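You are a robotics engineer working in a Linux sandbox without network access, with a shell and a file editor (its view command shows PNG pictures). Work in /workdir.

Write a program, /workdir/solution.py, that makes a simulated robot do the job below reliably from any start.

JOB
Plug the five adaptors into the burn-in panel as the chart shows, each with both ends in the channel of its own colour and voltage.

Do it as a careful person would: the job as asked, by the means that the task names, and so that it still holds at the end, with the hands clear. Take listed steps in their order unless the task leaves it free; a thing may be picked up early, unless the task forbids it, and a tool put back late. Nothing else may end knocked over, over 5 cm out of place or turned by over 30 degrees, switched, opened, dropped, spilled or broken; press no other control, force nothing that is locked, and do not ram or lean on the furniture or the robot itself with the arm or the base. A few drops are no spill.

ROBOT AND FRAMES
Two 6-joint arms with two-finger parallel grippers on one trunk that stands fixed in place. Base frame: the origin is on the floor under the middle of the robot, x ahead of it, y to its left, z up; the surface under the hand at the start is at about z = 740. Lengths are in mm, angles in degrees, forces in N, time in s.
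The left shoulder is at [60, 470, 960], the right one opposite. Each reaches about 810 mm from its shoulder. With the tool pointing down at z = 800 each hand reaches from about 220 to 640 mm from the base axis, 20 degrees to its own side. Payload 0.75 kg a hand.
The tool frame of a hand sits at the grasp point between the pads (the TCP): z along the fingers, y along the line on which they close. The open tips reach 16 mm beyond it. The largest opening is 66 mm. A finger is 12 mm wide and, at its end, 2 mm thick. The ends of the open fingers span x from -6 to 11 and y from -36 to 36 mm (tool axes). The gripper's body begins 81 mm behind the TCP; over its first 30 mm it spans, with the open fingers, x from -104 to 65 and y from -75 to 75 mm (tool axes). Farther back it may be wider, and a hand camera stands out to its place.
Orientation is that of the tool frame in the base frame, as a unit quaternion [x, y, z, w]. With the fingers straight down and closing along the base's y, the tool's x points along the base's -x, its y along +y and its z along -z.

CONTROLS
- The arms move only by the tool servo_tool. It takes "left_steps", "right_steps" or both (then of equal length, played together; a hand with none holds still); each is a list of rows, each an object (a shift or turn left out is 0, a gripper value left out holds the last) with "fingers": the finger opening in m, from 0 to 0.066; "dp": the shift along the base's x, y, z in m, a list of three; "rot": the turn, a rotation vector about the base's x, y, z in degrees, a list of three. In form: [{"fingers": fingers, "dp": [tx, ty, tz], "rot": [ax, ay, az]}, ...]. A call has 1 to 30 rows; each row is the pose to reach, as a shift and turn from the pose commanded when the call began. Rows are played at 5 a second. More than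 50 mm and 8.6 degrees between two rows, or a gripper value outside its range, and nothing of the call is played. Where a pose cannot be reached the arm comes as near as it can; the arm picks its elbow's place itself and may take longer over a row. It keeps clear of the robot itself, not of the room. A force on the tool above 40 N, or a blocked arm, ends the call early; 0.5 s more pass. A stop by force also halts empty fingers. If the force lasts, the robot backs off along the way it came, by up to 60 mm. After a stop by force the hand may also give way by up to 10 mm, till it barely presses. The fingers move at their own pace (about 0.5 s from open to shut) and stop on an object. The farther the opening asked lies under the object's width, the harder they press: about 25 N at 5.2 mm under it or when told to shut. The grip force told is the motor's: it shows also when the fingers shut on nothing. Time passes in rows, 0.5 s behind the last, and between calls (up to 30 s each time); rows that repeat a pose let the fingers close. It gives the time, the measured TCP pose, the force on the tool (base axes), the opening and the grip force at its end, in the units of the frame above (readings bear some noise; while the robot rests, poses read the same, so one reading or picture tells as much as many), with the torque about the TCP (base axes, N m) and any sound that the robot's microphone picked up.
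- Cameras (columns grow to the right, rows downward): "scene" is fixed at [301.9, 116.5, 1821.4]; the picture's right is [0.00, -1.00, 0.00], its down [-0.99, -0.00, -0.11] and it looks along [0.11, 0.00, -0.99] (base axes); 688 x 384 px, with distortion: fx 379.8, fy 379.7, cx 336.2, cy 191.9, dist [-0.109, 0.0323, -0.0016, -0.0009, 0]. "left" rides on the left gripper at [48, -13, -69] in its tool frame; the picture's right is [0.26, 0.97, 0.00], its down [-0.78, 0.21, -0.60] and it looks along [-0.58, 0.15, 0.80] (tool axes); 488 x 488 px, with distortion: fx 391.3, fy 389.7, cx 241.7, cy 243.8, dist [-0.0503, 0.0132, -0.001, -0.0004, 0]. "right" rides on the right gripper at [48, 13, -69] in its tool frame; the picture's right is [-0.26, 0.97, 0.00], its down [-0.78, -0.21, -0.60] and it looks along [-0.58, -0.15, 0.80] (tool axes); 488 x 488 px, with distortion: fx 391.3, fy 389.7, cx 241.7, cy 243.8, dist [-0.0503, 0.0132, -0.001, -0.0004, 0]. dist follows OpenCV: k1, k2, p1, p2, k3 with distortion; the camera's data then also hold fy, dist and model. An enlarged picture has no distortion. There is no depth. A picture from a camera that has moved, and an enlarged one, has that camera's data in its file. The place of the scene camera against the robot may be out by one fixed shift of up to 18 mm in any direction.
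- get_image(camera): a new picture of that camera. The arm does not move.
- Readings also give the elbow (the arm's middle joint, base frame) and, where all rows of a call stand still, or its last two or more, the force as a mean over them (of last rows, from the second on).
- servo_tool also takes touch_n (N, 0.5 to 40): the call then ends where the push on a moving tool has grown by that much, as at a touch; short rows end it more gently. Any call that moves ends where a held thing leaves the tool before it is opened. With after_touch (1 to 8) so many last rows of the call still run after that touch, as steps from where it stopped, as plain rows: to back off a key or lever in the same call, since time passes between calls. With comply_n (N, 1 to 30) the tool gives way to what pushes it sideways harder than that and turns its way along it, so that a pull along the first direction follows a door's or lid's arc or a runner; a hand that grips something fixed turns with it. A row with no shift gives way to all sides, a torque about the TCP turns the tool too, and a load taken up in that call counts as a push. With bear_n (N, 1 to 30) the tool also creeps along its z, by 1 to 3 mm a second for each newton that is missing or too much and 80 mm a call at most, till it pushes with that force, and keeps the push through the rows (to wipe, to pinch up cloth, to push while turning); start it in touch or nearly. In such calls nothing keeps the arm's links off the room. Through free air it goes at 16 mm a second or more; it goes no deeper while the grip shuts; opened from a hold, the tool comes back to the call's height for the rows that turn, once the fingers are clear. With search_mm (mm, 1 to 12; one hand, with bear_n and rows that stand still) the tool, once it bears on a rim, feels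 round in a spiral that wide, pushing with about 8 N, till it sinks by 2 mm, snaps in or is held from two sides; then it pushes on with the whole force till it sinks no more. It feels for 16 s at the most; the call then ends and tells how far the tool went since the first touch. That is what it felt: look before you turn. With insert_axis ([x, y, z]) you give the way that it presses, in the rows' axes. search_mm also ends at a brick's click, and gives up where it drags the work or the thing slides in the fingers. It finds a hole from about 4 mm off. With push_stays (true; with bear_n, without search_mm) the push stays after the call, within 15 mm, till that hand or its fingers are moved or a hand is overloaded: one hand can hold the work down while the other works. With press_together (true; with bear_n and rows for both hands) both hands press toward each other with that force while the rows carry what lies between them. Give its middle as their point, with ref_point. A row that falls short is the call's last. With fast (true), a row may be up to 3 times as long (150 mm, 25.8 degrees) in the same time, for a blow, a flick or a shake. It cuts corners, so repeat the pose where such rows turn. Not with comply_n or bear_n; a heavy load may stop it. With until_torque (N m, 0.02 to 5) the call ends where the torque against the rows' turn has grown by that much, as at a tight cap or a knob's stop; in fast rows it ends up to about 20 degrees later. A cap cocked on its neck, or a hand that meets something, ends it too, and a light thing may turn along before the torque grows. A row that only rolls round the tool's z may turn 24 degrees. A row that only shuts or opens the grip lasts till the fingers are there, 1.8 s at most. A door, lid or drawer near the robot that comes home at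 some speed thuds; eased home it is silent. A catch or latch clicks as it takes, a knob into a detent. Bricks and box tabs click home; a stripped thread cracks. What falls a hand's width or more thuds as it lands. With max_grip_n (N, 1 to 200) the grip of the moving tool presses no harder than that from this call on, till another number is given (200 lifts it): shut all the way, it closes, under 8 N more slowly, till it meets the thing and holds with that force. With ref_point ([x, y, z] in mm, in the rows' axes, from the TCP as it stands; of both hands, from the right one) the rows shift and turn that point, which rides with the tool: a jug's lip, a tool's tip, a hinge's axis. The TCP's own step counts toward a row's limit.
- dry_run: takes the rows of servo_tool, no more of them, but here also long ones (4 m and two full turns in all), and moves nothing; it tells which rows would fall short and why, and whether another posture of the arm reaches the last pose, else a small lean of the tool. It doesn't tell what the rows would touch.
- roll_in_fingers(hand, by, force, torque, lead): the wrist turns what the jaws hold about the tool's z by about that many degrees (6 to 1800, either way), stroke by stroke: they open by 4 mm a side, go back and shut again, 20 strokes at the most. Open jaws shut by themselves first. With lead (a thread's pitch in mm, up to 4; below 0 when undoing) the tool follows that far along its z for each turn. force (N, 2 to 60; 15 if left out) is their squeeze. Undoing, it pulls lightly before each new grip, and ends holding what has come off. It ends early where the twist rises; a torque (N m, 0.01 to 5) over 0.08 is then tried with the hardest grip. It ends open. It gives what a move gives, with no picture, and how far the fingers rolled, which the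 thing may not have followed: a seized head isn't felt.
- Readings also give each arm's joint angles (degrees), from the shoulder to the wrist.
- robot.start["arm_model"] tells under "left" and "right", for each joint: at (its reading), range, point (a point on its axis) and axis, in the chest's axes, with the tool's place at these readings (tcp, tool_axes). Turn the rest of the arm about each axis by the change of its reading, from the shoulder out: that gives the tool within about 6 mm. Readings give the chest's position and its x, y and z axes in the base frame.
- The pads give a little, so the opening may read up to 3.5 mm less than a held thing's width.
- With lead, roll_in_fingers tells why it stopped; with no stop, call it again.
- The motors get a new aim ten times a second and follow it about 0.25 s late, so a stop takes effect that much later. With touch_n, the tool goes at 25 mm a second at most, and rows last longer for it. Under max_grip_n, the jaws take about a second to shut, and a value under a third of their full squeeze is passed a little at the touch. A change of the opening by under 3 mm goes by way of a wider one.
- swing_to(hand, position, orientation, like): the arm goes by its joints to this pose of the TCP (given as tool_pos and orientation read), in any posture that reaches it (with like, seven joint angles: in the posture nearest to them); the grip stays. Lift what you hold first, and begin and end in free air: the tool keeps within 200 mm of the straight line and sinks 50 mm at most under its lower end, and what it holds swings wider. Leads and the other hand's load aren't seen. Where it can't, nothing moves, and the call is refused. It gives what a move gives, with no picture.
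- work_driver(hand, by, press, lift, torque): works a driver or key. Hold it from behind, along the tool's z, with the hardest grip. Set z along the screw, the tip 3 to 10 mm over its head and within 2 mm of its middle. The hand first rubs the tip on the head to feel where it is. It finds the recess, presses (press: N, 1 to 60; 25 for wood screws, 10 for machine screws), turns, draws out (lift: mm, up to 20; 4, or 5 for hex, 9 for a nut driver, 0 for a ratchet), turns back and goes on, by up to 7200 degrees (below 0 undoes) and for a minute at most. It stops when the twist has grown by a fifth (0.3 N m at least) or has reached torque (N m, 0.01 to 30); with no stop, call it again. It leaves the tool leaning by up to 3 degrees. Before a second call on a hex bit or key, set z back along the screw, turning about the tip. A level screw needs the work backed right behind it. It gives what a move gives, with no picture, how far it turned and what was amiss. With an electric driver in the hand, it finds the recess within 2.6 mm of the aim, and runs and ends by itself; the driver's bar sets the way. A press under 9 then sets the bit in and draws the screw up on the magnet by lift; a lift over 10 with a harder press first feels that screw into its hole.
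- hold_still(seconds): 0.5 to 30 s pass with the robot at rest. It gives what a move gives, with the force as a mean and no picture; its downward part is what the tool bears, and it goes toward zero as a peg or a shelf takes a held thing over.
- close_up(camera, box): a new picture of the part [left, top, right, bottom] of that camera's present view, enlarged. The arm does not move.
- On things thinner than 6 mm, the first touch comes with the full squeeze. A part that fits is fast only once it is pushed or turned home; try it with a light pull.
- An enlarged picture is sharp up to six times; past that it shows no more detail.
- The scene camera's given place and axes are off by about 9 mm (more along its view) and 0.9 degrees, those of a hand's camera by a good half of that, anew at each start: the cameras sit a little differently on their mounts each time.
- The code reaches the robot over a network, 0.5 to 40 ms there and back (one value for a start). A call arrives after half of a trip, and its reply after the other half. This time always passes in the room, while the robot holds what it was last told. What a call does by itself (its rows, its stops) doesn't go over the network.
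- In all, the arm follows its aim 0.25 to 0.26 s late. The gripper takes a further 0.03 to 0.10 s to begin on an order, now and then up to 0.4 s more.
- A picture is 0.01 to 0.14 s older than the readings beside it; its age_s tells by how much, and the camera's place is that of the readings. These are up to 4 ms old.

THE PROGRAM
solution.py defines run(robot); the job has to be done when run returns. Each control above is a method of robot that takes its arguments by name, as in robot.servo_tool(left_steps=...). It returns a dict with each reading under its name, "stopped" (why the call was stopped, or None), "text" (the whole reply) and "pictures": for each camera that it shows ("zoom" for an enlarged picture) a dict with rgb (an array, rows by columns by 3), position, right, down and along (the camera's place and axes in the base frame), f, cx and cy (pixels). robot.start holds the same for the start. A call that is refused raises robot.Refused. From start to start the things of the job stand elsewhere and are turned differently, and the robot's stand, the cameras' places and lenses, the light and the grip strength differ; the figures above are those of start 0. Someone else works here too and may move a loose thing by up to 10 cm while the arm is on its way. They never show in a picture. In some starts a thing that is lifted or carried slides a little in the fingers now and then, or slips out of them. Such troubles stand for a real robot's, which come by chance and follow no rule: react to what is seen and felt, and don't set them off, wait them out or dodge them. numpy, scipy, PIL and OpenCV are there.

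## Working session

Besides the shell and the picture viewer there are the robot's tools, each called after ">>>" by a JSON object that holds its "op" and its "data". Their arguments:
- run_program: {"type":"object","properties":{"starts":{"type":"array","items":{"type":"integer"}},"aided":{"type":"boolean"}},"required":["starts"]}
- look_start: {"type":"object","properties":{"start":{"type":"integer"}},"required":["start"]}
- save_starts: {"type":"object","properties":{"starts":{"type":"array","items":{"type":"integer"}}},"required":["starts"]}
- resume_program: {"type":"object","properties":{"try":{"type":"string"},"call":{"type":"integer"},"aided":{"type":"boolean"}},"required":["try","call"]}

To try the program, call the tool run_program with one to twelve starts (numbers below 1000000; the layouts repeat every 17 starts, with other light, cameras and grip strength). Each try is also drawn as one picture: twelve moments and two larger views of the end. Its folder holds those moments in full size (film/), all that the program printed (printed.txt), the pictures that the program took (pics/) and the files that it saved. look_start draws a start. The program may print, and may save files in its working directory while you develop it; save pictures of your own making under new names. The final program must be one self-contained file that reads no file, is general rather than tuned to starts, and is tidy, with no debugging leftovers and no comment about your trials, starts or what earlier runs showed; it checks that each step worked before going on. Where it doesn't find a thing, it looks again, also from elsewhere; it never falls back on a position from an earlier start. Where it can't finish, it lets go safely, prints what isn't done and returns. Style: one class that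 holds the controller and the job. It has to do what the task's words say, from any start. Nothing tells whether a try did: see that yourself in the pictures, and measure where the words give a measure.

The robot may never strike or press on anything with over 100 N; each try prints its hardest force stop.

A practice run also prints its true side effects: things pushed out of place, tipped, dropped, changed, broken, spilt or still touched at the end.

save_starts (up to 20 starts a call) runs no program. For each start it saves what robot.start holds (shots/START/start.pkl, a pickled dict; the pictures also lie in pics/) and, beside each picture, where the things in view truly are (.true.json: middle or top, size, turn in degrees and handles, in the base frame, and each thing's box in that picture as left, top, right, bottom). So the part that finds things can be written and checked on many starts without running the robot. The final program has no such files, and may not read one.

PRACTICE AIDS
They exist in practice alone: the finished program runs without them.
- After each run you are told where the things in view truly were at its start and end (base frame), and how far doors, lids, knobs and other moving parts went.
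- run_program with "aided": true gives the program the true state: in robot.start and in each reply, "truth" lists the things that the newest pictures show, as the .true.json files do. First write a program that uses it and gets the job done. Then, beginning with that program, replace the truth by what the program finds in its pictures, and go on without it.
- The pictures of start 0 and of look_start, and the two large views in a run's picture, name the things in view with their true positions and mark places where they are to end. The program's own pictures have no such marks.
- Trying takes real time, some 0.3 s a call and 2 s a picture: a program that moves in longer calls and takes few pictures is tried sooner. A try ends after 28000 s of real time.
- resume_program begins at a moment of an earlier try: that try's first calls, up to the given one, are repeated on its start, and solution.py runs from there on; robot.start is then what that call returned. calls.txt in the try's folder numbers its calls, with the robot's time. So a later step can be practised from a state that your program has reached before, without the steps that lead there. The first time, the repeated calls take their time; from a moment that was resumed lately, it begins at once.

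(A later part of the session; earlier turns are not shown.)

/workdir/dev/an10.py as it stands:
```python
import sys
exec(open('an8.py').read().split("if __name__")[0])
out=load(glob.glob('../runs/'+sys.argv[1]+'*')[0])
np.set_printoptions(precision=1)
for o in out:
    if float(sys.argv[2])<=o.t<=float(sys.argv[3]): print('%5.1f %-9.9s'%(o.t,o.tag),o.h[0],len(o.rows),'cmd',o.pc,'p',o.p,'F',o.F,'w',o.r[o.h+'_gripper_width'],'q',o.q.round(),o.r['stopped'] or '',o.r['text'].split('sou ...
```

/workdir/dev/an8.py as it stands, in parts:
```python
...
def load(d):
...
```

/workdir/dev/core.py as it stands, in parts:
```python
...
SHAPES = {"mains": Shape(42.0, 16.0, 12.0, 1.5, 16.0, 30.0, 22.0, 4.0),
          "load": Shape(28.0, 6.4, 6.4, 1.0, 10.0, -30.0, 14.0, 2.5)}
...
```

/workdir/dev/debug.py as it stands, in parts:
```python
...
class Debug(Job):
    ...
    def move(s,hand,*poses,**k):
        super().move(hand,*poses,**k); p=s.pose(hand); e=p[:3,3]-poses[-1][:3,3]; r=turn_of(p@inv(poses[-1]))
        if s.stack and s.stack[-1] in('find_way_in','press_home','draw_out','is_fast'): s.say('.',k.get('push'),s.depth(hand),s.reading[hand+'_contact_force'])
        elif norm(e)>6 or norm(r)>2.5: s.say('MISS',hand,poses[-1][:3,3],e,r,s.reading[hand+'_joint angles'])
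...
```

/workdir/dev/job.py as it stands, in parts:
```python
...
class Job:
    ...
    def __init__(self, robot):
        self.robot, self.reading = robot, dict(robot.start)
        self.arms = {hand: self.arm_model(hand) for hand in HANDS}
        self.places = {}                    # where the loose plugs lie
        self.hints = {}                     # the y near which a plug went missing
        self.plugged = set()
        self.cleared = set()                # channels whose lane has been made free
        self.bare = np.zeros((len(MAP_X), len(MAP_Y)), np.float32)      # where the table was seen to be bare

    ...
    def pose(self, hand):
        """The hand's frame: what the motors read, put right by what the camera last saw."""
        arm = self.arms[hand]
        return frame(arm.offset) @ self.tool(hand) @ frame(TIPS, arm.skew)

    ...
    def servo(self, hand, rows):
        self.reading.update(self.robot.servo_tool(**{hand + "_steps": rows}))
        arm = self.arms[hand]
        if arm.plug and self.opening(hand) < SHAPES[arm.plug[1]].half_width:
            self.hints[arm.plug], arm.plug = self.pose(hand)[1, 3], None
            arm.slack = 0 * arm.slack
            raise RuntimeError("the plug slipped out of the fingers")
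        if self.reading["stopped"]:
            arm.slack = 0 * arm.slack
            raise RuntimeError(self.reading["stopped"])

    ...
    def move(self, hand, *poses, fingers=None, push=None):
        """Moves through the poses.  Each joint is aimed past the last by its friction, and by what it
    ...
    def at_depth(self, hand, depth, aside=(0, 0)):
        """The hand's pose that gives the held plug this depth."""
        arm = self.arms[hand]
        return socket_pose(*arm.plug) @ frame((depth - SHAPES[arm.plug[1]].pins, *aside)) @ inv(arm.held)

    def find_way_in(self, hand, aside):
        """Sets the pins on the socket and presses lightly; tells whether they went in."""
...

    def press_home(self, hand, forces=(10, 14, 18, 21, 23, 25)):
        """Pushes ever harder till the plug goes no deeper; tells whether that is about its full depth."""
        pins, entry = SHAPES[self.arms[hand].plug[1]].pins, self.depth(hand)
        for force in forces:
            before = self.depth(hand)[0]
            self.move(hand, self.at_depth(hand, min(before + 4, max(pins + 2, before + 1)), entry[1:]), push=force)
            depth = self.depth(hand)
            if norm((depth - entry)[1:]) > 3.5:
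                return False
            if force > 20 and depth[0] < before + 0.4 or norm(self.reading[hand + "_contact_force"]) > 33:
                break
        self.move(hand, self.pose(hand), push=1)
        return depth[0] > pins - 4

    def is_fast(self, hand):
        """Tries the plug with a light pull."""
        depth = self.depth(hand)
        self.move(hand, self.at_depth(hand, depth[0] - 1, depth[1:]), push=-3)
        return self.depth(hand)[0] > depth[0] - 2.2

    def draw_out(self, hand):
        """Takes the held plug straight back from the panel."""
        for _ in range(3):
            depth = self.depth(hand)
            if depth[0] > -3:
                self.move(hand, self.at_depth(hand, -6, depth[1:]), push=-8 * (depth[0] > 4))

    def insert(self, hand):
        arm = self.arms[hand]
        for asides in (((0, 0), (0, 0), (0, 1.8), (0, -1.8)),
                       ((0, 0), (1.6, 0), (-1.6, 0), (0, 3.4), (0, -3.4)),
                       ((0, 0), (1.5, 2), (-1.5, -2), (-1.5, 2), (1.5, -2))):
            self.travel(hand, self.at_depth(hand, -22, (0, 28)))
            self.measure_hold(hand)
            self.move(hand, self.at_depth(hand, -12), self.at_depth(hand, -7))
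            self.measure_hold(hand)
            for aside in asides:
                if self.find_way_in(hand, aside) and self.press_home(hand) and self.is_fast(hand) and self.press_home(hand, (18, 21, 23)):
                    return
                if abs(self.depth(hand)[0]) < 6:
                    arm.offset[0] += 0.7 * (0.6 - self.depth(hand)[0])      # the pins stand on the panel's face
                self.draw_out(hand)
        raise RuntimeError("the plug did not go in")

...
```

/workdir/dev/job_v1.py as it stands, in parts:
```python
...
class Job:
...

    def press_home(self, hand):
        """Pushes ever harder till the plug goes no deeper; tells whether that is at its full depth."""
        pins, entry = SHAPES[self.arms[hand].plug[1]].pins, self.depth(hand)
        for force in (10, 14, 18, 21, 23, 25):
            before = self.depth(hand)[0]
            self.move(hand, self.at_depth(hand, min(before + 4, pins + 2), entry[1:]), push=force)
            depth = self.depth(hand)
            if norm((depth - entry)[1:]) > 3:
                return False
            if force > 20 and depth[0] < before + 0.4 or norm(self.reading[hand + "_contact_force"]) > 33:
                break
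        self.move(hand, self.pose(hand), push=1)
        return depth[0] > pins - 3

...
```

```bash
cd /workdir/dev; python - <<'E'
import pickle
for d in('012_start0','012_start3'):
  s,rec=pickle.load(open(f'/workdir/runs/{d}/rec.pkl','rb'))
  print(d,[(r[3]['time'],r[4],[l for l in r[3]['text'].split('\n') if 'heard' in l]) for r in rec if 'heard' in r[3]['text']])
E
```

```text
012_start0 [(128.7, 'press_home', ['heard: snap']), (214.1, 'press_home', ['heard: snap']), (266.5, 'press_home', ['heard: snap']), (293.7, 'press_home', ['heard: snap']), (322.0, 'press_home', ['heard: snap']), (345.9, 'press_home', ['heard: snap']), (391.2, 'press_home', ['heard: snap']), (432.8, 'press_home', ['heard: snap']), (483.6, 'press_home', ['heard: snap']), (511.8, 'press_home', ['heard: snap'])]
012_start3 [(107.1, 'press_home', ['heard: snap']), (155.2, 'press_home', ['heard: snap']), (209.2, 'press_home', ['heard: snap']), (230.9, 'press_home', ['heard: snap']), (265.6, 'press_home', ['heard: snap']), (287.9, 'press_home', ['heard: snap']), (311.9, 'press_home', ['heard: snap']), (377.1, 'press_home', ['heard: snap']), (423.8, 'press_home', ['heard: snap']), (448.3, 'press_home', ['heard: snap'])]
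```

```bash
cd /workdir/dev; python - <<'E'
s=open('job.py').read()
def rep(a,b):
    global s
    assert s.count(a)==1,(a,s.count(a)); s=s.replace(a,b)
rep('''        self.reading.update(self.robot.servo_tool(**{hand + "_steps": rows}))
''','''        reply = self.robot.servo_tool(**{hand + "_steps": rows})
        self.reading.update(reply)
        self.snapped |= "snap" in str(reply.get("heard"))
''')
rep('''        self.plugged = set()
''','''        self.plugged = set()
        self.snapped = False                # whether the plug in hand was heard to snap home
''')
a=s.index('    def press_home('); b=s.index('    def draw_out(')
s=s[:a]+'''    def press_home(self, hand):
        """Pushes ever harder till the plug has snapped in or goes no deeper."""
        pins, entry = SHAPES[self.arms[hand].plug[1]].pins, self.depth(hand)
        for force in (10, 14, 18, 21, 23, 25):
            before, snapped = self.depth(hand)[0], self.snapped
            self.move(hand, self.at_depth(hand, before + np.clip(pins + 2 - before, 1, 4), entry[1:]), push=force)
            depth = self.depth(hand)
            skated, stalled = norm((depth - entry)[1:]) > 3.5, force > 20 and depth[0] < before + 0.4
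            if snapped and force > 15 or skated or stalled or norm(self.reading[hand + "_contact_force"]) > 33:
                break
        self.move(hand, self.pose(hand), push=1)

'''+s[b:]
rep('''                if self.find_way_in(hand, aside) and self.press_home(hand) and self.is_fast(hand) and self.press_home(hand, (18, 21, 23)):
                    return
''','''                self.snapped = False
                if self.find_way_in(hand, aside):
                    self.press_home(hand)
                if self.snapped:
                    return
''')
open('job.py','w').write(s)
s=open('debug.py').read()
rep(",'is_fast')",")"); rep(" is_fast "," ")
open('debug.py','w').write(s)
E
cat core.py job.py debug.py > ../solution.py; python -m pyflakes ../solution.py 2>&1 | head
```

```text
python3.13: No module named pyflakes
```

>>> {"op": "run_program", "data": {"starts": [1,2,4,6,7,8]}}

```text
start 1: the program ran to its end; ended at 576 s after 585 calls; force stops 1, the hardest at 40 N; side effects: none; picture: runs/013_start1/film.png
truly, at the start (base frame, mm): adaptor lead middle [360.0, 326.0, 743.0]; mains adaptor middle [487.0, 282.0, 752.0], turned -121.0 degrees; barrel plug middle [463.0, 235.0, 746.0], turned -121.0 degrees; adaptor lead middle [335.0, 433.0, 743.0]; mains adaptor middle [470.0, 429.0, 752.0], turned -103.0 degrees; barrel plug middle [462.0, 378.0, 746.0], turned -103.0 degrees; adaptor lead middle [304.0, -24.0, 743.0]; mains adaptor middle [425.0, 35.0, 752.0], turned -75.0 degrees; barrel plug middle [442.0, -14.0, 746.0], turned -76.0 degrees; adaptor lead middle [294.0, -97.0, 744.0]; mains adaptor middle [428.0, -122.0, 752.0], turned -113.0 degrees; barrel plug middle [410.0, -170.0, 746.0], turned -114.0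 degrees; adaptor lead middle [342.0, 116.0, 743.0]; mains adaptor middle [471.0, 154.0, 752.0], turned -86.0 degrees; barrel plug middle [479.0, 102.0, 746.0], turned -86.0 degrees
truly, at the end (base frame, mm): adaptor lead middle [399.0, 389.0, 767.0]; mains adaptor middle [527.0, 408.0, 795.0], turned -90.0 degrees; barrel plug middle [529.0, 348.0, 795.0], turned -91.0 degrees; adaptor lead middle [399.0, 249.0, 766.0]; mains adaptor middle [527.0, 284.0, 795.0], turned -89.0 degrees; barrel plug middle [531.0, 224.0, 795.0], turned -90.0 degrees; adaptor lead middle [399.0, 136.0, 766.0]; mains adaptor middle [527.0, 160.0, 795.0], turned -90.0 degrees; barrel plug middle [531.0, 100.0, 795.0], turned -90.0 degrees; adaptor lead middle [399.0, 10.0, 767.0]; mains adaptor middle [527.0, 36.0, 795.0], turned -90.0 degrees; barrel plug middle [531.0, -24.0, 795.0], turned -90.0 degrees; adaptor lead middle [399.0, -126.0, 767.0]; mains adaptor middle [527.0, -88.0, 795.0], turned -90.0 degrees; barrel plug middle [531.0, -148.0, 795.0], turned -90.0 degrees; bus bar middle [358.0, -375.0, 755.0], turned -90.0 degrees
blue mains: stopped in row 2 (left hand): the force on the tool passed its limit at 40 N (the readings are from after the stop); the commanded pose is now the measured one
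white load: the plug did not go in
All five adaptors are plugged in.

start 2: the program ran to its end; ended at 388 s after 395 calls; force stops 0; side effects: none; picture: runs/013_start2/film.png
truly, at the start (base frame, mm): adaptor lead middle [315.0, 326.0, 743.0]; mains adaptor middle [448.0, 302.0, 752.0], turned -112.0 degrees; barrel plug middle [432.0, 252.0, 746.0], turned -112.0 degrees; adaptor lead middle [355.0, 354.0, 744.0]; mains adaptor middle [469.0, 426.0, 752.0], turned -70.0 degrees; barrel plug middle [491.0, 379.0, 746.0], turned -69.0 degrees; adaptor lead middle [314.0, -27.0, 743.0]; mains adaptor middle [442.0, 23.0, 752.0], turned -79.0 degrees; barrel plug middle [449.0, -28.0, 746.0], turned -84.0 degrees; adaptor lead middle [310.0, -99.0, 744.0]; mains adaptor middle [444.0, -95.0, 752.0], turned -99.0 degrees; barrel plug middle [440.0, -147.0, 746.0], turned -100.0 degrees; adaptor lead middle [309.0, 169.0, 743.0]; mains adaptor middle [441.0, 196.0, 752.0], turned -90.0 degrees; barrel plug middle [445.0, 145.0, 746.0], turned -90.0 degrees
truly, at the end (base frame, mm): adaptor lead middle [406.0, 343.0, 769.0]; mains adaptor middle [527.0, 408.0, 795.0], turned -90.0 degrees; barrel plug middle [531.0, 348.0, 795.0], turned -90.0 degrees; adaptor lead middle [408.0, 290.0, 767.0]; mains adaptor middle [527.0, 284.0, 795.0], turned -90.0 degrees; barrel plug middle [531.0, 224.0, 795.0], turned -90.0 degrees; adaptor lead middle [399.0, 135.0, 766.0]; mains adaptor middle [527.0, 160.0, 795.0], turned -90.0 degrees; barrel plug middle [531.0, 100.0, 795.0], turned -90.0 degrees; adaptor lead middle [399.0, 11.0, 767.0]; mains adaptor middle [527.0, 36.0, 795.0], turned -90.0 degrees; barrel plug middle [530.0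, -24.0, 796.0], turned -90.0 degrees; adaptor lead middle [400.0, -129.0, 766.0]; mains adaptor middle [527.0, -88.0, 795.0], turned -90.0 degrees; barrel plug middle [531.0, -148.0, 795.0], turned -90.0 degrees; bus bar middle [358.0, -375.0, 755.0], turned -90.0 degrees
All five adaptors are plugged in.

start 4: the program ran to its end; ended at 741 s after 754 calls; force stops 5, the hardest at 40 N; side effects: none; picture: runs/013_start4/film.png
truly, at the start (base frame, mm): adaptor lead middle [270.0, 238.0, 744.0]; mains adaptor middle [404.0, 255.0, 752.0], turned -96.0 degrees; barrel plug middle [404.0, 203.0, 746.0], turned -94.0 degrees; adaptor lead middle [355.0, 307.0, 743.0]; mains adaptor middle [478.0, 371.0, 752.0], turned -73.0 degrees; barrel plug middle [489.0, 319.0, 746.0], turned -70.0 degrees; adaptor lead middle [312.0, -26.0, 743.0]; mains adaptor middle [431.0, 37.0, 752.0], turned -74.0 degrees; barrel plug middle [449.0, -12.0, 746.0], turned -74.0 degrees; adaptor lead middle [272.0, -113.0, 743.0]; mains adaptor middle [402.0, -78.0, 752.0], turned -87.0 degrees; barrel plug middle [409.0, -129.0, 746.0], turned -87.0 degrees; adaptor lead middle [361.0, 139.0, 743.0]; mains adaptor middle [491.0, 172.0, 752.0], turned -88.0 degrees; barrel plug middle [497.0, 120.0, 746.0], turned -88.0 degrees; bus bar middle [358.0, -375.0, 755.0], turned -90.0 degrees
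truly, at the end (base frame, mm): adaptor lead middle [417.0, 388.0, 763.0]; mains adaptor middle [527.0, 408.0, 795.0], turned -90.0 degrees; barrel plug middle [531.0, 348.0, 795.0], turned -90.0 degrees; adaptor lead middle [439.0, 317.0, 763.0]; mains adaptor middle [527.0, 284.0, 795.0], turned -90.0 degrees; barrel plug middle [531.0, 224.0, 795.0], turned -91.0 degrees; adaptor lead middle [399.0, 134.0, 767.0]; mains adaptor middle [527.0, 160.0, 795.0], turned -89.0 degrees; barrel plug middle [531.0, 100.0, 795.0], turned -89.0 degrees; adaptor lead middle [391.0, -123.0, 764.0]; mains adaptor middle [438.0, -106.0, 756.0], turned -64.0 degrees; barrel plug middle [531.0, -24.0, 795.0], turned -90.0 degrees; adaptor lead middle [401.0, -109.0, 765.0]; mains adaptor middle [527.0, -88.0, 795.0], turned -90.0 degrees; barrel plug middle [530.0, -148.0, 795.0], turned -91.0 degrees; bus bar middle [358.0, -375.0, 755.0], turned -90.0 degrees
red load: the plug slipped out of the fingers
white mains: the plug is not where it was
blue mains: stopped in row 2 (left hand): the force on the tool passed its limit at 40 N (the readings are from after the stop); the commanded pose is now the measured one
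blue mains: stopped in row 2 (left hand): the force on the tool passed its limit at 40 N (the readings are from after the stop); the commanded pose is now the measured one
blue mains: stopped in row 2 (left hand): the force on the tool passed its limit at 40 N (the readings are from after the stop); the commanded pose is now the measured one
blue mains: the plug has been moved
white mains: stopped in row 2 (left hand): the force on the tool passed its limit at 40 N (the readings are from after the stop); the commanded pose is now the measured one
white load: stopped in row 2 (left hand): the force on the tool passed its limit at 40 N (the readings are from after the stop); the commanded pose is now the measured one
yellow mains: the plug has been moved
yellow mains: the plug has been moved
yellow mains: the fingers shut to 47.5 mm, not on the plug
yellow mains: the plug has been moved
yellow mains: the plug has been moved
yellow mains: the plug has been moved
yellow mains: the plug has been moved
yellow mains: the plug has been moved
yellow mains: the plug has been moved
yellow mains: the plug has been moved
Not plugged in: yellow mains

start 6: the program ran to its end; ended at 416 s after 419 calls; force stops 1, the hardest at 40 N; side effects: none; picture: runs/013_start6/film.png
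truly, at the start (base frame, mm): adaptor lead middle [268.0, 280.0, 743.0]; mains adaptor middle [401.0, 260.0, 752.0], turned -110.0 degrees; barrel plug middle [387.0, 210.0, 746.0], turned -110.0 degrees; adaptor lead middle [321.0, 385.0, 743.0]; mains adaptor middle [455.0, 397.0, 752.0], turned -96.0 degrees; barrel plug middle [453.0, 345.0, 746.0], turned -96.0 degrees; adaptor lead middle [305.0, 17.0, 743.0]; mains adaptor middle [434.0, 53.0, 752.0], turned -86.0 degrees; barrel plug middle [442.0, 1.0, 746.0], turned -86.0 degrees; adaptor lead middle [282.0, -168.0, 743.0]; mains adaptor middle [392.0, -90.0, 752.0], turned -66.0 degrees; barrel plug middle [416.0, -136.0, 746.0], turned -66.0 degrees; adaptor lead middle [364.0, 105.0, 743.0]; mains adaptor middle [475.0, 182.0, 752.0], turned -67.0 degrees; barrel plug middle [499.0, 136.0, 746.0], turned -67.0 degrees; earth bar middle [390.0, -375.0, 753.0], turned -90.0 degrees
truly, at the end (base frame, mm): adaptor lead middle [399.0, 383.0, 767.0]; mains adaptor middle [527.0, 408.0, 795.0], turned -90.0 degrees; barrel plug middle [531.0, 348.0, 795.0], turned -90.0 degrees; adaptor lead middle [399.0, 258.0, 767.0]; mains adaptor middle [527.0, 284.0, 795.0], turned -90.0 degrees; barrel plug middle [531.0, 224.0, 795.0], turned -90.0 degrees; adaptor lead middle [399.0, 137.0, 767.0]; mains adaptor middle [527.0, 160.0, 795.0], turned -90.0 degrees; barrel plug middle [531.0, 100.0, 795.0], turned -89.0 degrees; adaptor lead middle [399.0, 7.0, 767.0]; mains adaptor middle [527.0, 36.0, 795.0], turned -89.0 degrees; barrel plug middle [530.0, -24.0, 796.0], turned -91.0 degrees; adaptor lead middle [399.0, -119.0, 767.0]; mains adaptor middle [527.0, -88.0, 795.0], turned -90.0 degrees; barrel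 plug middle [531.0, -148.0, 795.0], turned -91.0 degrees; bus bar middle [358.0, -375.0, 755.0], turned -90.0 degrees
yellow mains: stopped in row 3 (left hand): the force on the tool passed its limit at 40 N (the readings are from after the stop); the commanded pose is now the measured one
All five adaptors are plugged in.

start 7: the program ran to its end; ended at 800 s after 827 calls; force stops 5, the hardest at 40 N; side effects: none; picture: runs/013_start7/film.png
truly, at the start (base frame, mm): adaptor lead middle [302.0, 184.0, 743.0]; mains adaptor middle [411.0, 257.0, 752.0], turned -66.0 degrees; barrel plug middle [441.0, 214.0, 746.0], turned -71.0 degrees; adaptor lead middle [307.0, 356.0, 743.0]; mains adaptor middle [441.0, 370.0, 752.0], turned -96.0 degrees; barrel plug middle [439.0, 318.0, 746.0], turned -96.0 degrees; adaptor lead middle [312.0, 64.0, 743.0]; mains adaptor middle [441.0, 21.0, 752.0], turned -119.0 degrees; barrel plug middle [418.0, -25.0, 746.0], turned -120.0 degrees; adaptor lead middle [320.0, -77.0, 743.0]; mains adaptor middle [449.0, -115.0, 752.0], turned -118.0 degrees; barrel plug middle [428.0, -163.0, 746.0], turned -118.0 degrees; adaptor lead middle [336.0, 97.0, 744.0]; mains adaptor middle [457.0, 157.0, 752.0], turned -76.0 degrees; barrel plug middle [474.0, 108.0, 746.0], turned -76.0 degrees; bus bar middle [358.0, -375.0, 755.0], turned -90.0 degrees
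truly, at the end (base frame, mm): adaptor lead middle [399.0, 382.0, 767.0]; mains adaptor middle [527.0, 408.0, 795.0], turned -90.0 degrees; barrel plug middle [531.0, 348.0, 795.0], turned -90.0 degrees; adaptor lead middle [400.0, 250.0, 767.0]; mains adaptor middle [527.0, 284.0, 795.0], turned -90.0 degrees; barrel plug middle [531.0, 224.0, 795.0], turned -90.0 degrees; adaptor lead middle [474.0, 103.0, 785.0]; mains adaptor middle [527.0, 160.0, 795.0], turned -90.0 degrees; barrel plug middle [531.0, 100.0, 795.0], turned -89.0 degrees; adaptor lead middle [399.0, 10.0, 766.0]; mains adaptor middle [527.0, 36.0, 795.0], turned -90.0 degrees; barrel plug middle [531.0, -24.0, 795.0], turned -90.0 degrees; adaptor lead middle [475.0, -37.0, 773.0]; mains adaptor middle [527.0, -88.0, 795.0], turned -90.0 degrees; barrel plug middle [531.0, -148.0, 795.0], turned -91.0 degrees; bus bar middle [358.0, -375.0, 755.0], turned -90.0 degrees
red load: a lead is caught between the fingers and the plug
red load: a lead is caught between the fingers and the plug
red load: a lead is caught between the fingers and the plug
blue load: stopped in row 2 (left hand): the force on the tool passed its limit at 40 N (the readings are from after the stop); the commanded pose is now the measured one
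blue mains: stopped in row 2 (left hand): the force on the tool passed its limit at 40 N (the readings are from after the stop); the commanded pose is now the measured one
blue mains: stopped in row 1 (left hand): the force on the tool passed its limit at 40 N (the readings are from after the stop); the commanded pose is now the measured one
blue mains: stopped in row 2 (left hand): the force on the tool passed its limit at 40 N (the readings are from after the stop); the commanded pose is now the measured one
blue mains: stopped in row 2 (left hand): the force on the tool passed its limit at 40 N (the readings are from after the stop); the commanded pose is now the measured one
black load: the plug has been moved
black load: the plug has been moved
black load: the plug has been moved
black load: a lead is caught between the fingers and the plug
black load: a lead is caught between the fingers and the plug
black load: the plug has been moved
black load: the plug has been moved
black load: a lead is caught between the fingers and the plug
black load: the plug is not seen to be home
Not plugged in: black load

start 8: the program ran to its end; ended at 1036 s after 961 calls; force stops 1, the hardest at 40 N; side effects: none; picture: runs/013_start8/film.png
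truly, at the start (base frame, mm): adaptor lead middle [328.0, 219.0, 744.0]; mains adaptor middle [447.0, 282.0, 752.0], turned -73.0 degrees; barrel plug middle [465.0, 233.0, 746.0], turned -74.0 degrees; adaptor lead middle [323.0, 344.0, 743.0]; mains adaptor middle [443.0, 404.0, 752.0], turned -75.0 degrees; barrel plug middle [460.0, 355.0, 746.0], turned -75.0 degrees; adaptor lead middle [299.0, -47.0, 743.0]; mains adaptor middle [424.0, 1.0, 752.0], turned -81.0 degrees; barrel plug middle [437.0, -50.0, 746.0], turned -81.0 degrees; adaptor lead middle [327.0, -190.0, 743.0]; mains adaptor middle [440.0, -116.0, 752.0], turned -69.0 degrees; barrel plug middle [462.0, -163.0, 746.0], turned -69.0 degrees; adaptor lead middle [350.0, 186.0, 744.0]; mains adaptor middle [488.0, 176.0, 752.0], turned -107.0 degrees; barrel plug middle [470.0, 127.0, 746.0], turned -97.0 degrees; bus bar middle [358.0, -375.0, 755.0], turned -90.0 degrees
truly, at the end (base frame, mm): adaptor lead middle [470.0, 289.0, 793.0]; mains adaptor middle [527.0, 408.0, 795.0], turned -90.0 degrees; barrel plug middle [531.0, 347.0, 795.0], turned -91.0 degrees; adaptor lead middle [400.0, 246.0, 766.0]; mains adaptor middle [527.0, 284.0, 795.0], turned -90.0 degrees; barrel plug middle [531.0, 224.0, 795.0], turned -90.0 degrees; adaptor lead middle [399.0, 137.0, 767.0]; mains adaptor middle [527.0, 160.0, 795.0], turned -90.0 degrees; barrel plug middle [531.0, 100.0, 795.0], turned -90.0 degrees; adaptor lead middle [399.0, 12.0, 767.0]; mains adaptor middle [527.0, 36.0, 795.0], turned -90.0 degrees; barrel plug middle [531.0, -24.0, 795.0], turned -91.0 degrees; adaptor lead middle [486.0, 48.0, 787.0]; mains adaptor middle [487.0, 97.0, 759.0], turned -106.0 degrees; barrel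 plug middle [530.0, -147.0, 795.0], turned -96.0 degrees; bus bar middle [358.0, -375.0, 755.0], turned -90.0 degrees
red mains: the plug has been moved
red mains: the plug has been moved
red mains: the plug has been moved
red mains: the plug has been moved
red mains: the plug has been moved
red mains: the plug has been moved
red mains: the plug has been moved
red mains: the plug has been moved
red mains: the plug has been moved
white mains: stopped in row 2 (left hand): the force on the tool passed its limit at 40 N (the readings are from after the stop); the commanded pose is now the measured one
red load: the plug is not seen to be home
red load: the plug was not found
red load: the plug was not found
red load: the plug was not found
red load: the plug was not found
red load: the plug was not found
red load: the plug was not found
red load: the plug was not found
red load: the plug was not found
Not plugged in: red mains, red load
```

```bash
cd /workdir/runs; cat > ../dev/tr.sh <<'E'
#!/bin/bash
# tr.sh RUN t0 t1
awk -v a=$2 -v b=$3 '$1>=a && $1<=b' /workdir/runs/$1/trace.txt | grep -v 'places' | sed 's/fit x \[[^]]*\]//; s/; the commanded pose.*//; s/(the readings are from after the stop)//' | cut -c1-${4:-150}
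E
chmod +x ../dev/tr.sh; grep -n TROUBLE 013*/trace.txt | sed 's/: the force.*//' | cut -c1-110
```

```text
013_start1/trace.txt:254:  237     TROUBLE stopped in row 2 (left hand)
013_start1/trace.txt:465:  408    TROUBLE the plug did not go in
013_start4/trace.txt:45:   40    TROUBLE the plug slipped out of the fingers
013_start4/trace.txt:66:   59    TROUBLE the plug is not where it was
013_start4/trace.txt:204:  175     TROUBLE stopped in row 2 (left hand)
013_start4/trace.txt:235:  199     TROUBLE stopped in row 2 (left hand)
013_start4/trace.txt:266:  224     TROUBLE stopped in row 2 (left hand)
013_start4/trace.txt:281:  236    TROUBLE the plug has been moved
013_start4/trace.txt:553:  463     TROUBLE stopped in row 2 (left hand)
013_start4/trace.txt:638:  530     TROUBLE stopped in row 2 (left hand)
013_start4/trace.txt:694:  568    TROUBLE the plug has been moved
013_start4/trace.txt:713:  583    TROUBLE the plug has been moved
013_start4/trace.txt:731:  601     TROUBLE the fingers shut to 47.5 mm, not on the plug
013_start4/trace.txt:749:  616    TROUBLE the plug has been moved
013_start4/trace.txt:767:  631    TROUBLE the plug has been moved
013_start4/trace.txt:784:  646    TROUBLE the plug has been moved
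013_start4/trace.txt:798:  654    TROUBLE the plug has been moved
013_start4/trace.txt:816:  670    TROUBLE the plug has been moved
013_start4/trace.txt:835:  685    TROUBLE the plug has been moved
013_start4/trace.txt:854:  699    TROUBLE the plug has been moved
013_start6/trace.txt:380:  342     TROUBLE stopped in row 3 (left hand)
013_start7/trace.txt:76:   76     TROUBLE a lead is caught between the fingers and the plug
013_start7/trace.txt:89:   88     TROUBLE a lead is caught between the fingers and the plug
013_start7/trace.txt:102:  101     TROUBLE a lead is caught between the fingers and the plug
013_start7/trace.txt:236:  224     TROUBLE stopped in row 2 (left hand)
013_start7/trace.txt:343:  304     TROUBLE stopped in row 2 (left hand)
013_start7/trace.txt:374:  326     TROUBLE stopped in row 1 (left hand)
013_start7/trace.txt:408:  353     TROUBLE stopped in row 2 (left hand)
013_start7/trace.txt:448:  383     TROUBLE stopped in row 2 (left hand)
013_start7/trace.txt:626:  537    TROUBLE the plug has been moved
013_start7/trace.txt:641:  552    TROUBLE the plug has been moved
013_start7/trace.txt:653:  565    TROUBLE the plug has been moved
013_start7/trace.txt:666:  581     TROUBLE a lead is caught between the fingers and the plug
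013_start7/trace.txt:680:  594     TROUBLE a lead is caught between the fingers and the plug
013_start7/trace.txt:693:  604    TROUBLE the plug has been moved
013_start7/trace.txt:707:  617    TROUBLE the plug has been moved
013_start7/trace.txt:721:  632     TROUBLE a lead is caught between the fingers and the plug
013_start7/trace.txt:905:  776    TROUBLE the plug is not seen to be home
013_start8/trace.txt:119:  118    TROUBLE the plug has been moved
013_start8/trace.txt:133:  132    TROUBLE the plug has been moved
013_start8/trace.txt:147:  146    TROUBLE the plug has been moved
013_start8/trace.txt:160:  160    TROUBLE the plug has been moved
013_start8/trace.txt:174:  174    TROUBLE the plug has been moved
013_start8/trace.txt:187:  188    TROUBLE the plug has been moved
013_start8/trace.txt:200:  202    TROUBLE the plug has been moved
013_start8/trace.txt:214:  216    TROUBLE the plug has been moved
013_start8/trace.txt:227:  231    TROUBLE the plug has been moved
013_start8/trace.txt:362:  352     TROUBLE stopped in row 2 (left hand)
013_start8/trace.txt:656:  596    TROUBLE the plug is not seen to be home
013_start8/trace.txt:751:  661   TROUBLE the plug was not found
013_start8/trace.txt:811:  712   TROUBLE the plug was not found
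013_start8/trace.txt:871:  763   TROUBLE the plug was not found
013_start8/trace.txt:932:  813   TROUBLE the plug was not found
013_start8/trace.txt:992:  863   TROUBLE the plug was not found
013_start8/trace.txt:1051:  914   TROUBLE the plug was not found
013_start8/trace.txt:1109:  964   TROUBLE the plug was not found
013_start8/trace.txt:1168: 1015   TROUBLE the plug was not found
```

```bash
cd /workdir/dev; ./tr.sh 013_start4 155 178; echo; ./tr.sh 013_start1 225 240; python an10.py 013_start4 168 177 | cut -c1-150
```

```text
  155    MISS left [-58.6 154.   78.3] [-3.7 10.5 -7.9] [1.  0.9 0.8] [23.6, 27.5, 0.0, 98.9, -8.5, 48.3, 33.5]
  155     look 36 l 45 1.0  [-57.2 172.   68. ] d [ 5.2  7.5 -2.4] [ 2.2 -0.8  0.6]
  155    measure_hold ->  n 97 share 0.92 shown 0.74 (-34 172 72 y1)
  156     look 37 l 50 0.98  [-45.1 155.2  50. ] d [-0.1  0.   0. ] [-0.2  0.3 -0.2]
  156    measure_hold ->  n 97 share 0.92 shown 0.74 (-22 155 53 y0)
  157     . None [-1.5 -2.   0.2] [-4.6, 2.3, 0.3]
  157     . 0 [ 0.7 -2.2 -0. ] [-7.7, 2.3, 1.2]
  158     . 1.5 [ 0.7 -2.6 -0.1] [-8.0, 0.3, -0.4]
  159     . 3 [ 0.7 -2.6 -0.3] [-2.8, -2.9, -1.5]
  160     . 5 [ 0.7 -2.6 -0.2] [-3.9, -2.6, -3.0]
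  160     . 8 [ 0.8 -2.8 -0.3] [-7.2, -2.5, -2.3]
  160    find_way_in -> False
  162     . 0 [-5.8 -6.  -0.3] [5.5, -2.8, -2.3]
  162     . None [-6.8 -1.6 -1.2] [1.6, -0.9, -3.1]
  163     . None [-5.9 -1.2 -0.7] [1.7, -1.3, -2.2]
  164     . None [-0.6 -1.6  0.4] [-7.0, 2.4, 0.6]
  165     . 0 [ 0.3 -2.  -0.8] [-6.7, 2.6, 0.9]
  165     . 1.5 [ 0.3 -2.2 -0.4] [-10.1, 1.7, -1.8]
  166     . 3 [ 0.4 -2.2 -0.3] [-1.6, -2.7, -2.0]
  167     . 5 [ 0.4 -2.3 -0.4] [-3.2, -2.3, -3.1]
  168     . 8 [ 0.5 -2.5 -0.4] [-6.5, -2.4, -2.6]
  168    find_way_in -> False
  169     . 0 [-4.4 -3.3 -0.1] [6.1, -2.4, -2.2]
  170     . None [-4.6 -0.1  1.8] [4.0, -1.9, -2.8]
  170     . None [-0.4  0.1  1.7] [-5.2, 2.7, 0.7]
  171     . 0 [ 2.4 -0.   0.8] [-6.2, 2.1, -0.3]
  172     . 1.5 [ 4.6 -0.5  0.5] [-8.6, 2.5, 0.1]
  172    find_way_in -> True
  173     . 10 [12.1 -0.8  0.1] [-18.5, 5.6, 0.3]
  174     HEARD snap
  174     . 14 [16.7 -1.1  0.2] [-28.9, 7.7, 1.4]
  175     TROUBLE stopped in row 2 (left hand): the force on the tool passed its limit at 40 N 
  175  recover 
  177    HEARD pop
  177    . -8 [-19.7   0.3  -9.3] [5.9, -2.1, -2.9]
  177   free_spot -> (-89 139 12 y0)
  177   lay_down left (-89 139 12 y0)

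  225     . 3 [ 0.7 -2.5 -0.5] [-2.3, -1.9, -2.3]
  226     . 5 [ 0.7 -2.6 -0.5] [-3.4, -1.6, -2.5]
  226     . 8 [ 0.8 -2.7 -0.7] [-6.4, -2.6, -3.8]
  226    find_way_in -> False
  228     . 0 [-4.6 -4.5  0.9] [5.9, -2.2, -2.3]
  228     . None [-6.1 -1.2  0.4] [2.4, -0.9, -3.3]
  229     . None [-5.6 -0.7  1.4] [2.7, -1.9, -3.5]
  230     . None [ 0.6 -1.4  3.5] [-6.4, 1.3, 1.8]
  231     . 0 [ 3.2 -0.4  0.2] [-6.7, 2.2, 0.0]
  232     . 1.5 [ 3.4 -0.5  0.4] [-6.5, 1.6, -9.9]
  233     . 3 [ 3.5 -0.5  0.5] [-9.6, 2.9, -10.4]
  233     . 5 [ 4.  -0.5  0.6] [-6.8, 1.8, -9.6]
  234     . 8 [ 5.4 -0.5  1.6] [-11.6, 3.2, -9.2]
  234    find_way_in -> True
  235     . 10 [12.1 -0.6  1.6] [-18.0, 5.9, 0.4]
  236     HEARD snap
  236     . 14 [16.9 -0.7  1.1] [-30.5, 9.4, 4.5]
  237     TROUBLE stopped in row 2 (left hand): the force on the tool passed its limit at 40 N 
  237  recover 
  239    HEARD pop
  239    . -8 [-18.7   0.6 -10. ] [5.7, -1.3, -3.6]
  239   free_spot -> (-83 143 12 y0)
  239   lay_down left (-83 143 12 y0)
168.8 draw_out  l 4 cmd [502.5 283.7 816.2] p [497.3 288.6 806.2] F [ 6.1 -2.4 -2.2] w 31.3 q [25. 32. 95. -8. 47. 33.]  
169.7 find_way_ l 1 cmd [504.9 291.6 818.4] p [497.1 291.7 808.1] F [ 4.  -1.9 -2.8] w 31.3 q [25. 32. 95. -8. 47. 33.]  
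170.5 find_way_ l 1 cmd [509.7 290.1 811.1] p [501.3 291.6 808.1] F [-5.2  2.7  0.7] w 31.3 q [24. 32. 94. -8. 48. 33.]  
171.2 find_way_ l 1 cmd [513.6 290.7 811.1] p [504.2 291.6 807.3] F [-6.2  2.1 -0.3] w 31.3 q [24. 33. 93. -8. 49. 33.]  
172.0 find_way_ l 1 cmd [518.6 290.2 813.1] p [506.5 291.3 807.2] F [-8.6  2.5  0.1] w 31.3 q [24. 33. 92. -7. 49. 32.]  
173.2 press_hom l 3 cmd [536.1 288.4 820.4] p [513.8 290.9 806.4] F [-18.5   5.6   0.3] w 31.3 q [24. 34. 91. -8. 49. 32.]  
174.1 press_hom l 2 cmd [549.7 290.8 824.7] p [518.4 290.7 806.5] F [-28.9   7.7   1.4] w 31.2 q [24. 35. 89. -8. 50. 32.]  
175.3 press_hom l 2 cmd [518.3 291.6 806.8] p [518.3 291.6 806.8] F [-2.9  1.9  2.7] w 31.2 q [24. 35. 89. -8. 51. 32.] stopped in row 2 (left hand): 
176.8 draw_out  l 5 cmd [481.  290.4 802.5] p [482.6 291.8 798. ] F [ 5.9 -2.1 -2.9] w 31.2 q [25. 32. 96. -8. 48. 34.]  
```

```bash
cd /workdir/dev; ./tr.sh 013_start4 553 600 ; ./tr.sh 013_start8 95 135
```

```text
  553     HEARD snap
  553     . 10 [10.5 -2.7 -0.5] [-19.6, 3.4, 0.8]
  554     . 14 [11.1 -3.2 -1. ] [-30.6, 5.8, 4.3]
  555     . 18 [11.2 -3.3 -1.2] [-33.7, 7.5, 0.5]
  556     . 1 [10.8 -2.7 -1.3] [-4.8, 1.9, 0.5]
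  559   confirm left white load
  560     look 113 l 61 1.0  [-53.6 217.9 113.9] d [-0.1  0.9  2.6] [ 0.1 -0.   0.1]
  560    measure_gap -> -0.7  n 30 share 0.60 shown 1.00 (1 218 54 y-0)
  560  clear_lane yellow
  560  plug_in yellow mains
  560   survey -310 -195
  561    MISS left [-200.  270.  190.] [3.4 2.9 4.9] [-0.1 -1.   0.8] [11.5, -6.3, 0.0, 119.4, 0.0, 69.5, 15.9]
  563    look 114 r 50 1.0  [-197.4 -302.3  168.4] d [-1.3  4.1  2. ] [ 0.7 -0.1  0.3]
  563   survey -180 -195
  564    look 115 r 124 1.0  [-194.2 -183.1  164.8] d [-0.9 -1.1 -0. ] [-0.4  0.3  0.7]
  564   survey -134.9
  565    look 116 r 168 1.0  [-196.  -133.8  167. ] d [0.7 0.  0.2] [-0.1  0.2  0.5]
  565   free_spot -> (-89 -135 12 y0)
  565   pick_up right yellow mains 21
  568    MISS right [-138.1 -252.1   67.2] [-3.1 -1.9  6.1] [0.5 0.8 0.5] [49.7, 25.1, 0.0, 104.6, -19.3, 31.0, 35.9]
  568    look 117 r 105 0.97  [-138.3 -258.7   72.7] d [ 2.9 -4.7 -0.5] [ 1.  -1.8 -2.4]
  568    found  n 32 share 0.38 shown 1.00 (-80 -225 12 y26) score 2.01 [0.68, 0.38, 1.0, 1.0, 0.17]
  568    look 118 r 51 1.0  [-108.8 -238.5   31.7] d [ 0.6 -0.4  0.8] [ 0.   0.1 -0. ]
  568    TROUBLE the plug has been moved
  568  recover 
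  570  plug_in yellow mains
  570   survey -180 -195
  571    look 119 r 179 0.96  [-197.4 -174.9  166.5] d [-3.9  4.6 -0.4] [0.7 1.9 2. ]
  571   survey -135.2
  574    MISS right [-200. -420.  190.] [1.8 2.1 8.3] [ 0.8 -0.1 -0.7] [33.8, -0.7, 0.0, 111.2, -2.2, 68.3, 31.2]
  577    MISS left [-195.  -135.2  170. ] [  1.7   2.  -10.8] [ 1.3  0.  -0.5] [58.9, 44.0, 0.0, 50.4, -2.1, 86.5, 62.2]
  577    look 120 l 197 1.0  [-197.1 -136.4  153.3] d [-3.9 -3.3 -5.9] [-0.9 -0.6  1.9]
  577   free_spot -> (-89 -135 12 y0)
  577   pick_up right yellow mains 21
  580    MISS left [-200.  270.  190.] [ 1.7 -0.7  9.2] [-0.9 -0.4  0.8] [11.3, -5.8, 0.0, 116.8, 0.2, 72.8, 13.7]
  582    MISS right [-140.3 -252.7   67.2] [-2.4 -8.5 -4.7] [-0.6  0.8 -0.1] [49.2, 25.9, 0.0, 105.7, -20.0, 29.9, 33.6]
  582    look 121 r 108 0.96  [-138.6 -265.6   62.4] d [ 4.1 -4.3 -0.1] [ 0.6 -1.6 -2.2]
  582    found  n 30 share 0.36 shown 1.00 (-78 -223 12 y26) score 1.99 [0.68, 0.36, 1.0, 1.0, 0.5]
  583    MISS right [-106.6 -237.    32.3] [-3.6  2.7 -4.6] [0.4 0.2 0.3] [48.6, 36.2, 0.0, 94.7, -17.1, 30.4, 30.1]
  583    look 122 r 54 1.0  [-110.1 -234.6   28.1] d [ 0.1 -0.3  0.5] [ 0.  -0.3  0.1]
  583    TROUBLE the plug has been moved
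  583  recover 
  584  plug_in yellow mains
  584   survey -180 -195
  586    look 123 r 180 0.96  [-197.1 -172.8  166.5] d [-4.   4.8 -0.2] [0.6 1.9 1.9]
  586   survey -136.7
  588    MISS right [-200. -420.  190.] [2.2 3.4 8.5] [ 0.4 -0.2 -0.7] [34.2, -0.6, 0.0, 111.1, -2.4, 68.3, 31.5]
  591    MISS left [-195.  -136.7  170. ] [ 0.8 -0.7 -8.1] [ 1.2  0.1 -0.7] [58.7, 45.8, 0.0, 45.4, -2.1, 90.5, 59.7]
  591    look 124 l 169 1.0  [-193.8 -136.6  161.8] d [ 0.4  0.8 -0.1] [-0.  -0.1  0.1]
  591   free_spot -> (-89 -137 12 y0)
  591   pick_up right yellow mains 21
  595    MISS left [-200.  270.  190.] [-0.8 -2.3  7.2] [-1.  -0.   0.8] [11.7, -5.9, 0.0, 117.3, 0.5, 72.6, 13.8]
  596    MISS right [-140.5 -252.6   67.2] [-1.8 -6.7 -3.8] [-0.6  0.9  0.4] [49.1, 26.0, 0.0, 105.4, -18.8, 29.8, 31.7]
  596    look 125 r 118 0.96  [-138.5 -263.4   63.3] d [ 3.9 -4.1 -0. ] [ 0.9 -1.6 -2.2]
  596    found  n 30 share 0.36 shown 1.00 (-79 -224 12 y26) score 1.99 [0.68, 0.36, 1.0, 1.0, 0.5]
  598    look 126 r 53 1.0  [-108.5 -236.5   30.8] d [-0.  -0.6  0.1] [-0.1 -0.   0. ]
   98    look 25 l 140 1.0  [-95.8  58.7  67.5] d [ 1.9 -0.1  0.1] [-0.6 -0.9  1.1]
   98    found  n 86 share 0.96 shown 1.00 (-39 43 12 y-14) score 2.71 [0.81, 0.96, 1.0, 1.0, 0.5]
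   99    look 26 l 72 1.0  [-71.2  51.8  31.3] d [-2.1  0.3 -1.3] [ 0.2 -0.3  0.3]
  101    grip 30.9 [-19.9   0.   -5.2]
  101   lay_down left (-96 -58 12 y15)
  104    MISS left [-115.   -63.7   28.8] [-1.2  5.8 -4.6] [ 1.6 -0.1 -0.2] [55.8, 46.8, 0.0, 74.5, -26.0, 54.9, 82.8]
  104     look 27 l 69 1.0  [-115.9  -58.9   25.2] d [ 0.3 -1.1  1. ] [-0.2  1.3 -0.8]
  104    measure_hold ->  n 112 share 0.95 shown 0.76 (-97 -55 31 y14)
  110    look 28 l 209 1.0  [-149.5  -76.7   64. ] d [ 1.5 -0.1 -2.7] [ 0.4 -0.1  0.3]
  110    found  n 52 share 0.57 shown 1.00 (-91 -64 12 y10) score 2.26 [0.75, 0.57, 1.0, 1.0, 0.63]
  110  plug_in red mains
  110   pick_up right red mains 36
  113    MISS left [-200.  270.  190.] [ 7.8 -4.7 11.5] [-1.3 -0.7  1. ] [14.1, -9.3, 0.0, 119.9, 1.5, 66.9, 13.4]
  116    MISS right [-161.5  -76.4   56. ] [  1.   -3.3 -11.6] [-1.4 -0.5  0.2] [69.4, 52.7, 0.0, 63.7, -42.8, 51.8, 82.5]
  116    look 29 r 210 1.0  [-158.1  -79.8   44.2] d [ 2.4 -0.1 -0.1] [-0.8  0.9  0. ]
  116    found  n 30 share 0.32 shown 1.00 (-89 -63 12 y9) score 2.02 [0.75, 0.32, 1.0, 1.0, 0.5]
  118    look 30 r 110 1.0  [-126.6  -67.8   24. ] d [ 0.1 -0.   0.3] [0.1 0.1 0.2]
  118    TROUBLE the plug has been moved
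  118  recover 
  119  plug_in red mains
  119   survey -70 -195
  122    MISS right [-200. -420.  190.] [ 4.7  1.  10.6] [ 0.5 -0.5 -1.3] [34.1, -2.1, 0.0, 111.8, -1.1, 67.3, 36.4]
  125    MISS left [-195.  -70.  170.] [-1.6  3.2 -8. ] [ 1.2  0.5 -0.4] [57.4, 29.2, 0.0, 74.9, -5.5, 73.2, 57.3]
  125    look 31 l 246 1.0  [-198.5  -66.8  164.6] d [-1.9  0.   2.6] [-1.   0.1 -0.5]
  125   pick_up right red mains 33
  128    MISS left [-200.  270.  190.] [ 0.9 -2.   5.7] [-0.8  0.3  0.6] [14.8, -8.9, 0.0, 121.2, 0.0, 66.4, 14.7]
  131    MISS right [-159.8  -72.5   58.5] [ -2.   -6.9 -13. ] [-1.7  0.1  0.4] [69.5, 54.1, 0.0, 59.7, -39.0, 56.1, 81.9]
  131    look 32 r 201 1.0  [-162.3  -79.6   45.6] d [-0.6 -0.3  0. ] [-0.3 -0.1 -0.2]
  131    found  n 25 share 0.26 shown 1.00 (-93 -60 12 y17) score 1.91 [0.7, 0.26, 1.0, 1.0, 0.5]
  132    look 33 r 125 1.0  [-122.9  -70.4   27.8] d [ 0.5  1.2 -0. ] [ 0.8 -0.4 -0.3]
  132    TROUBLE the plug has been moved
  132  recover 
  133  plug_in red mains
  133   survey -70 -195
```

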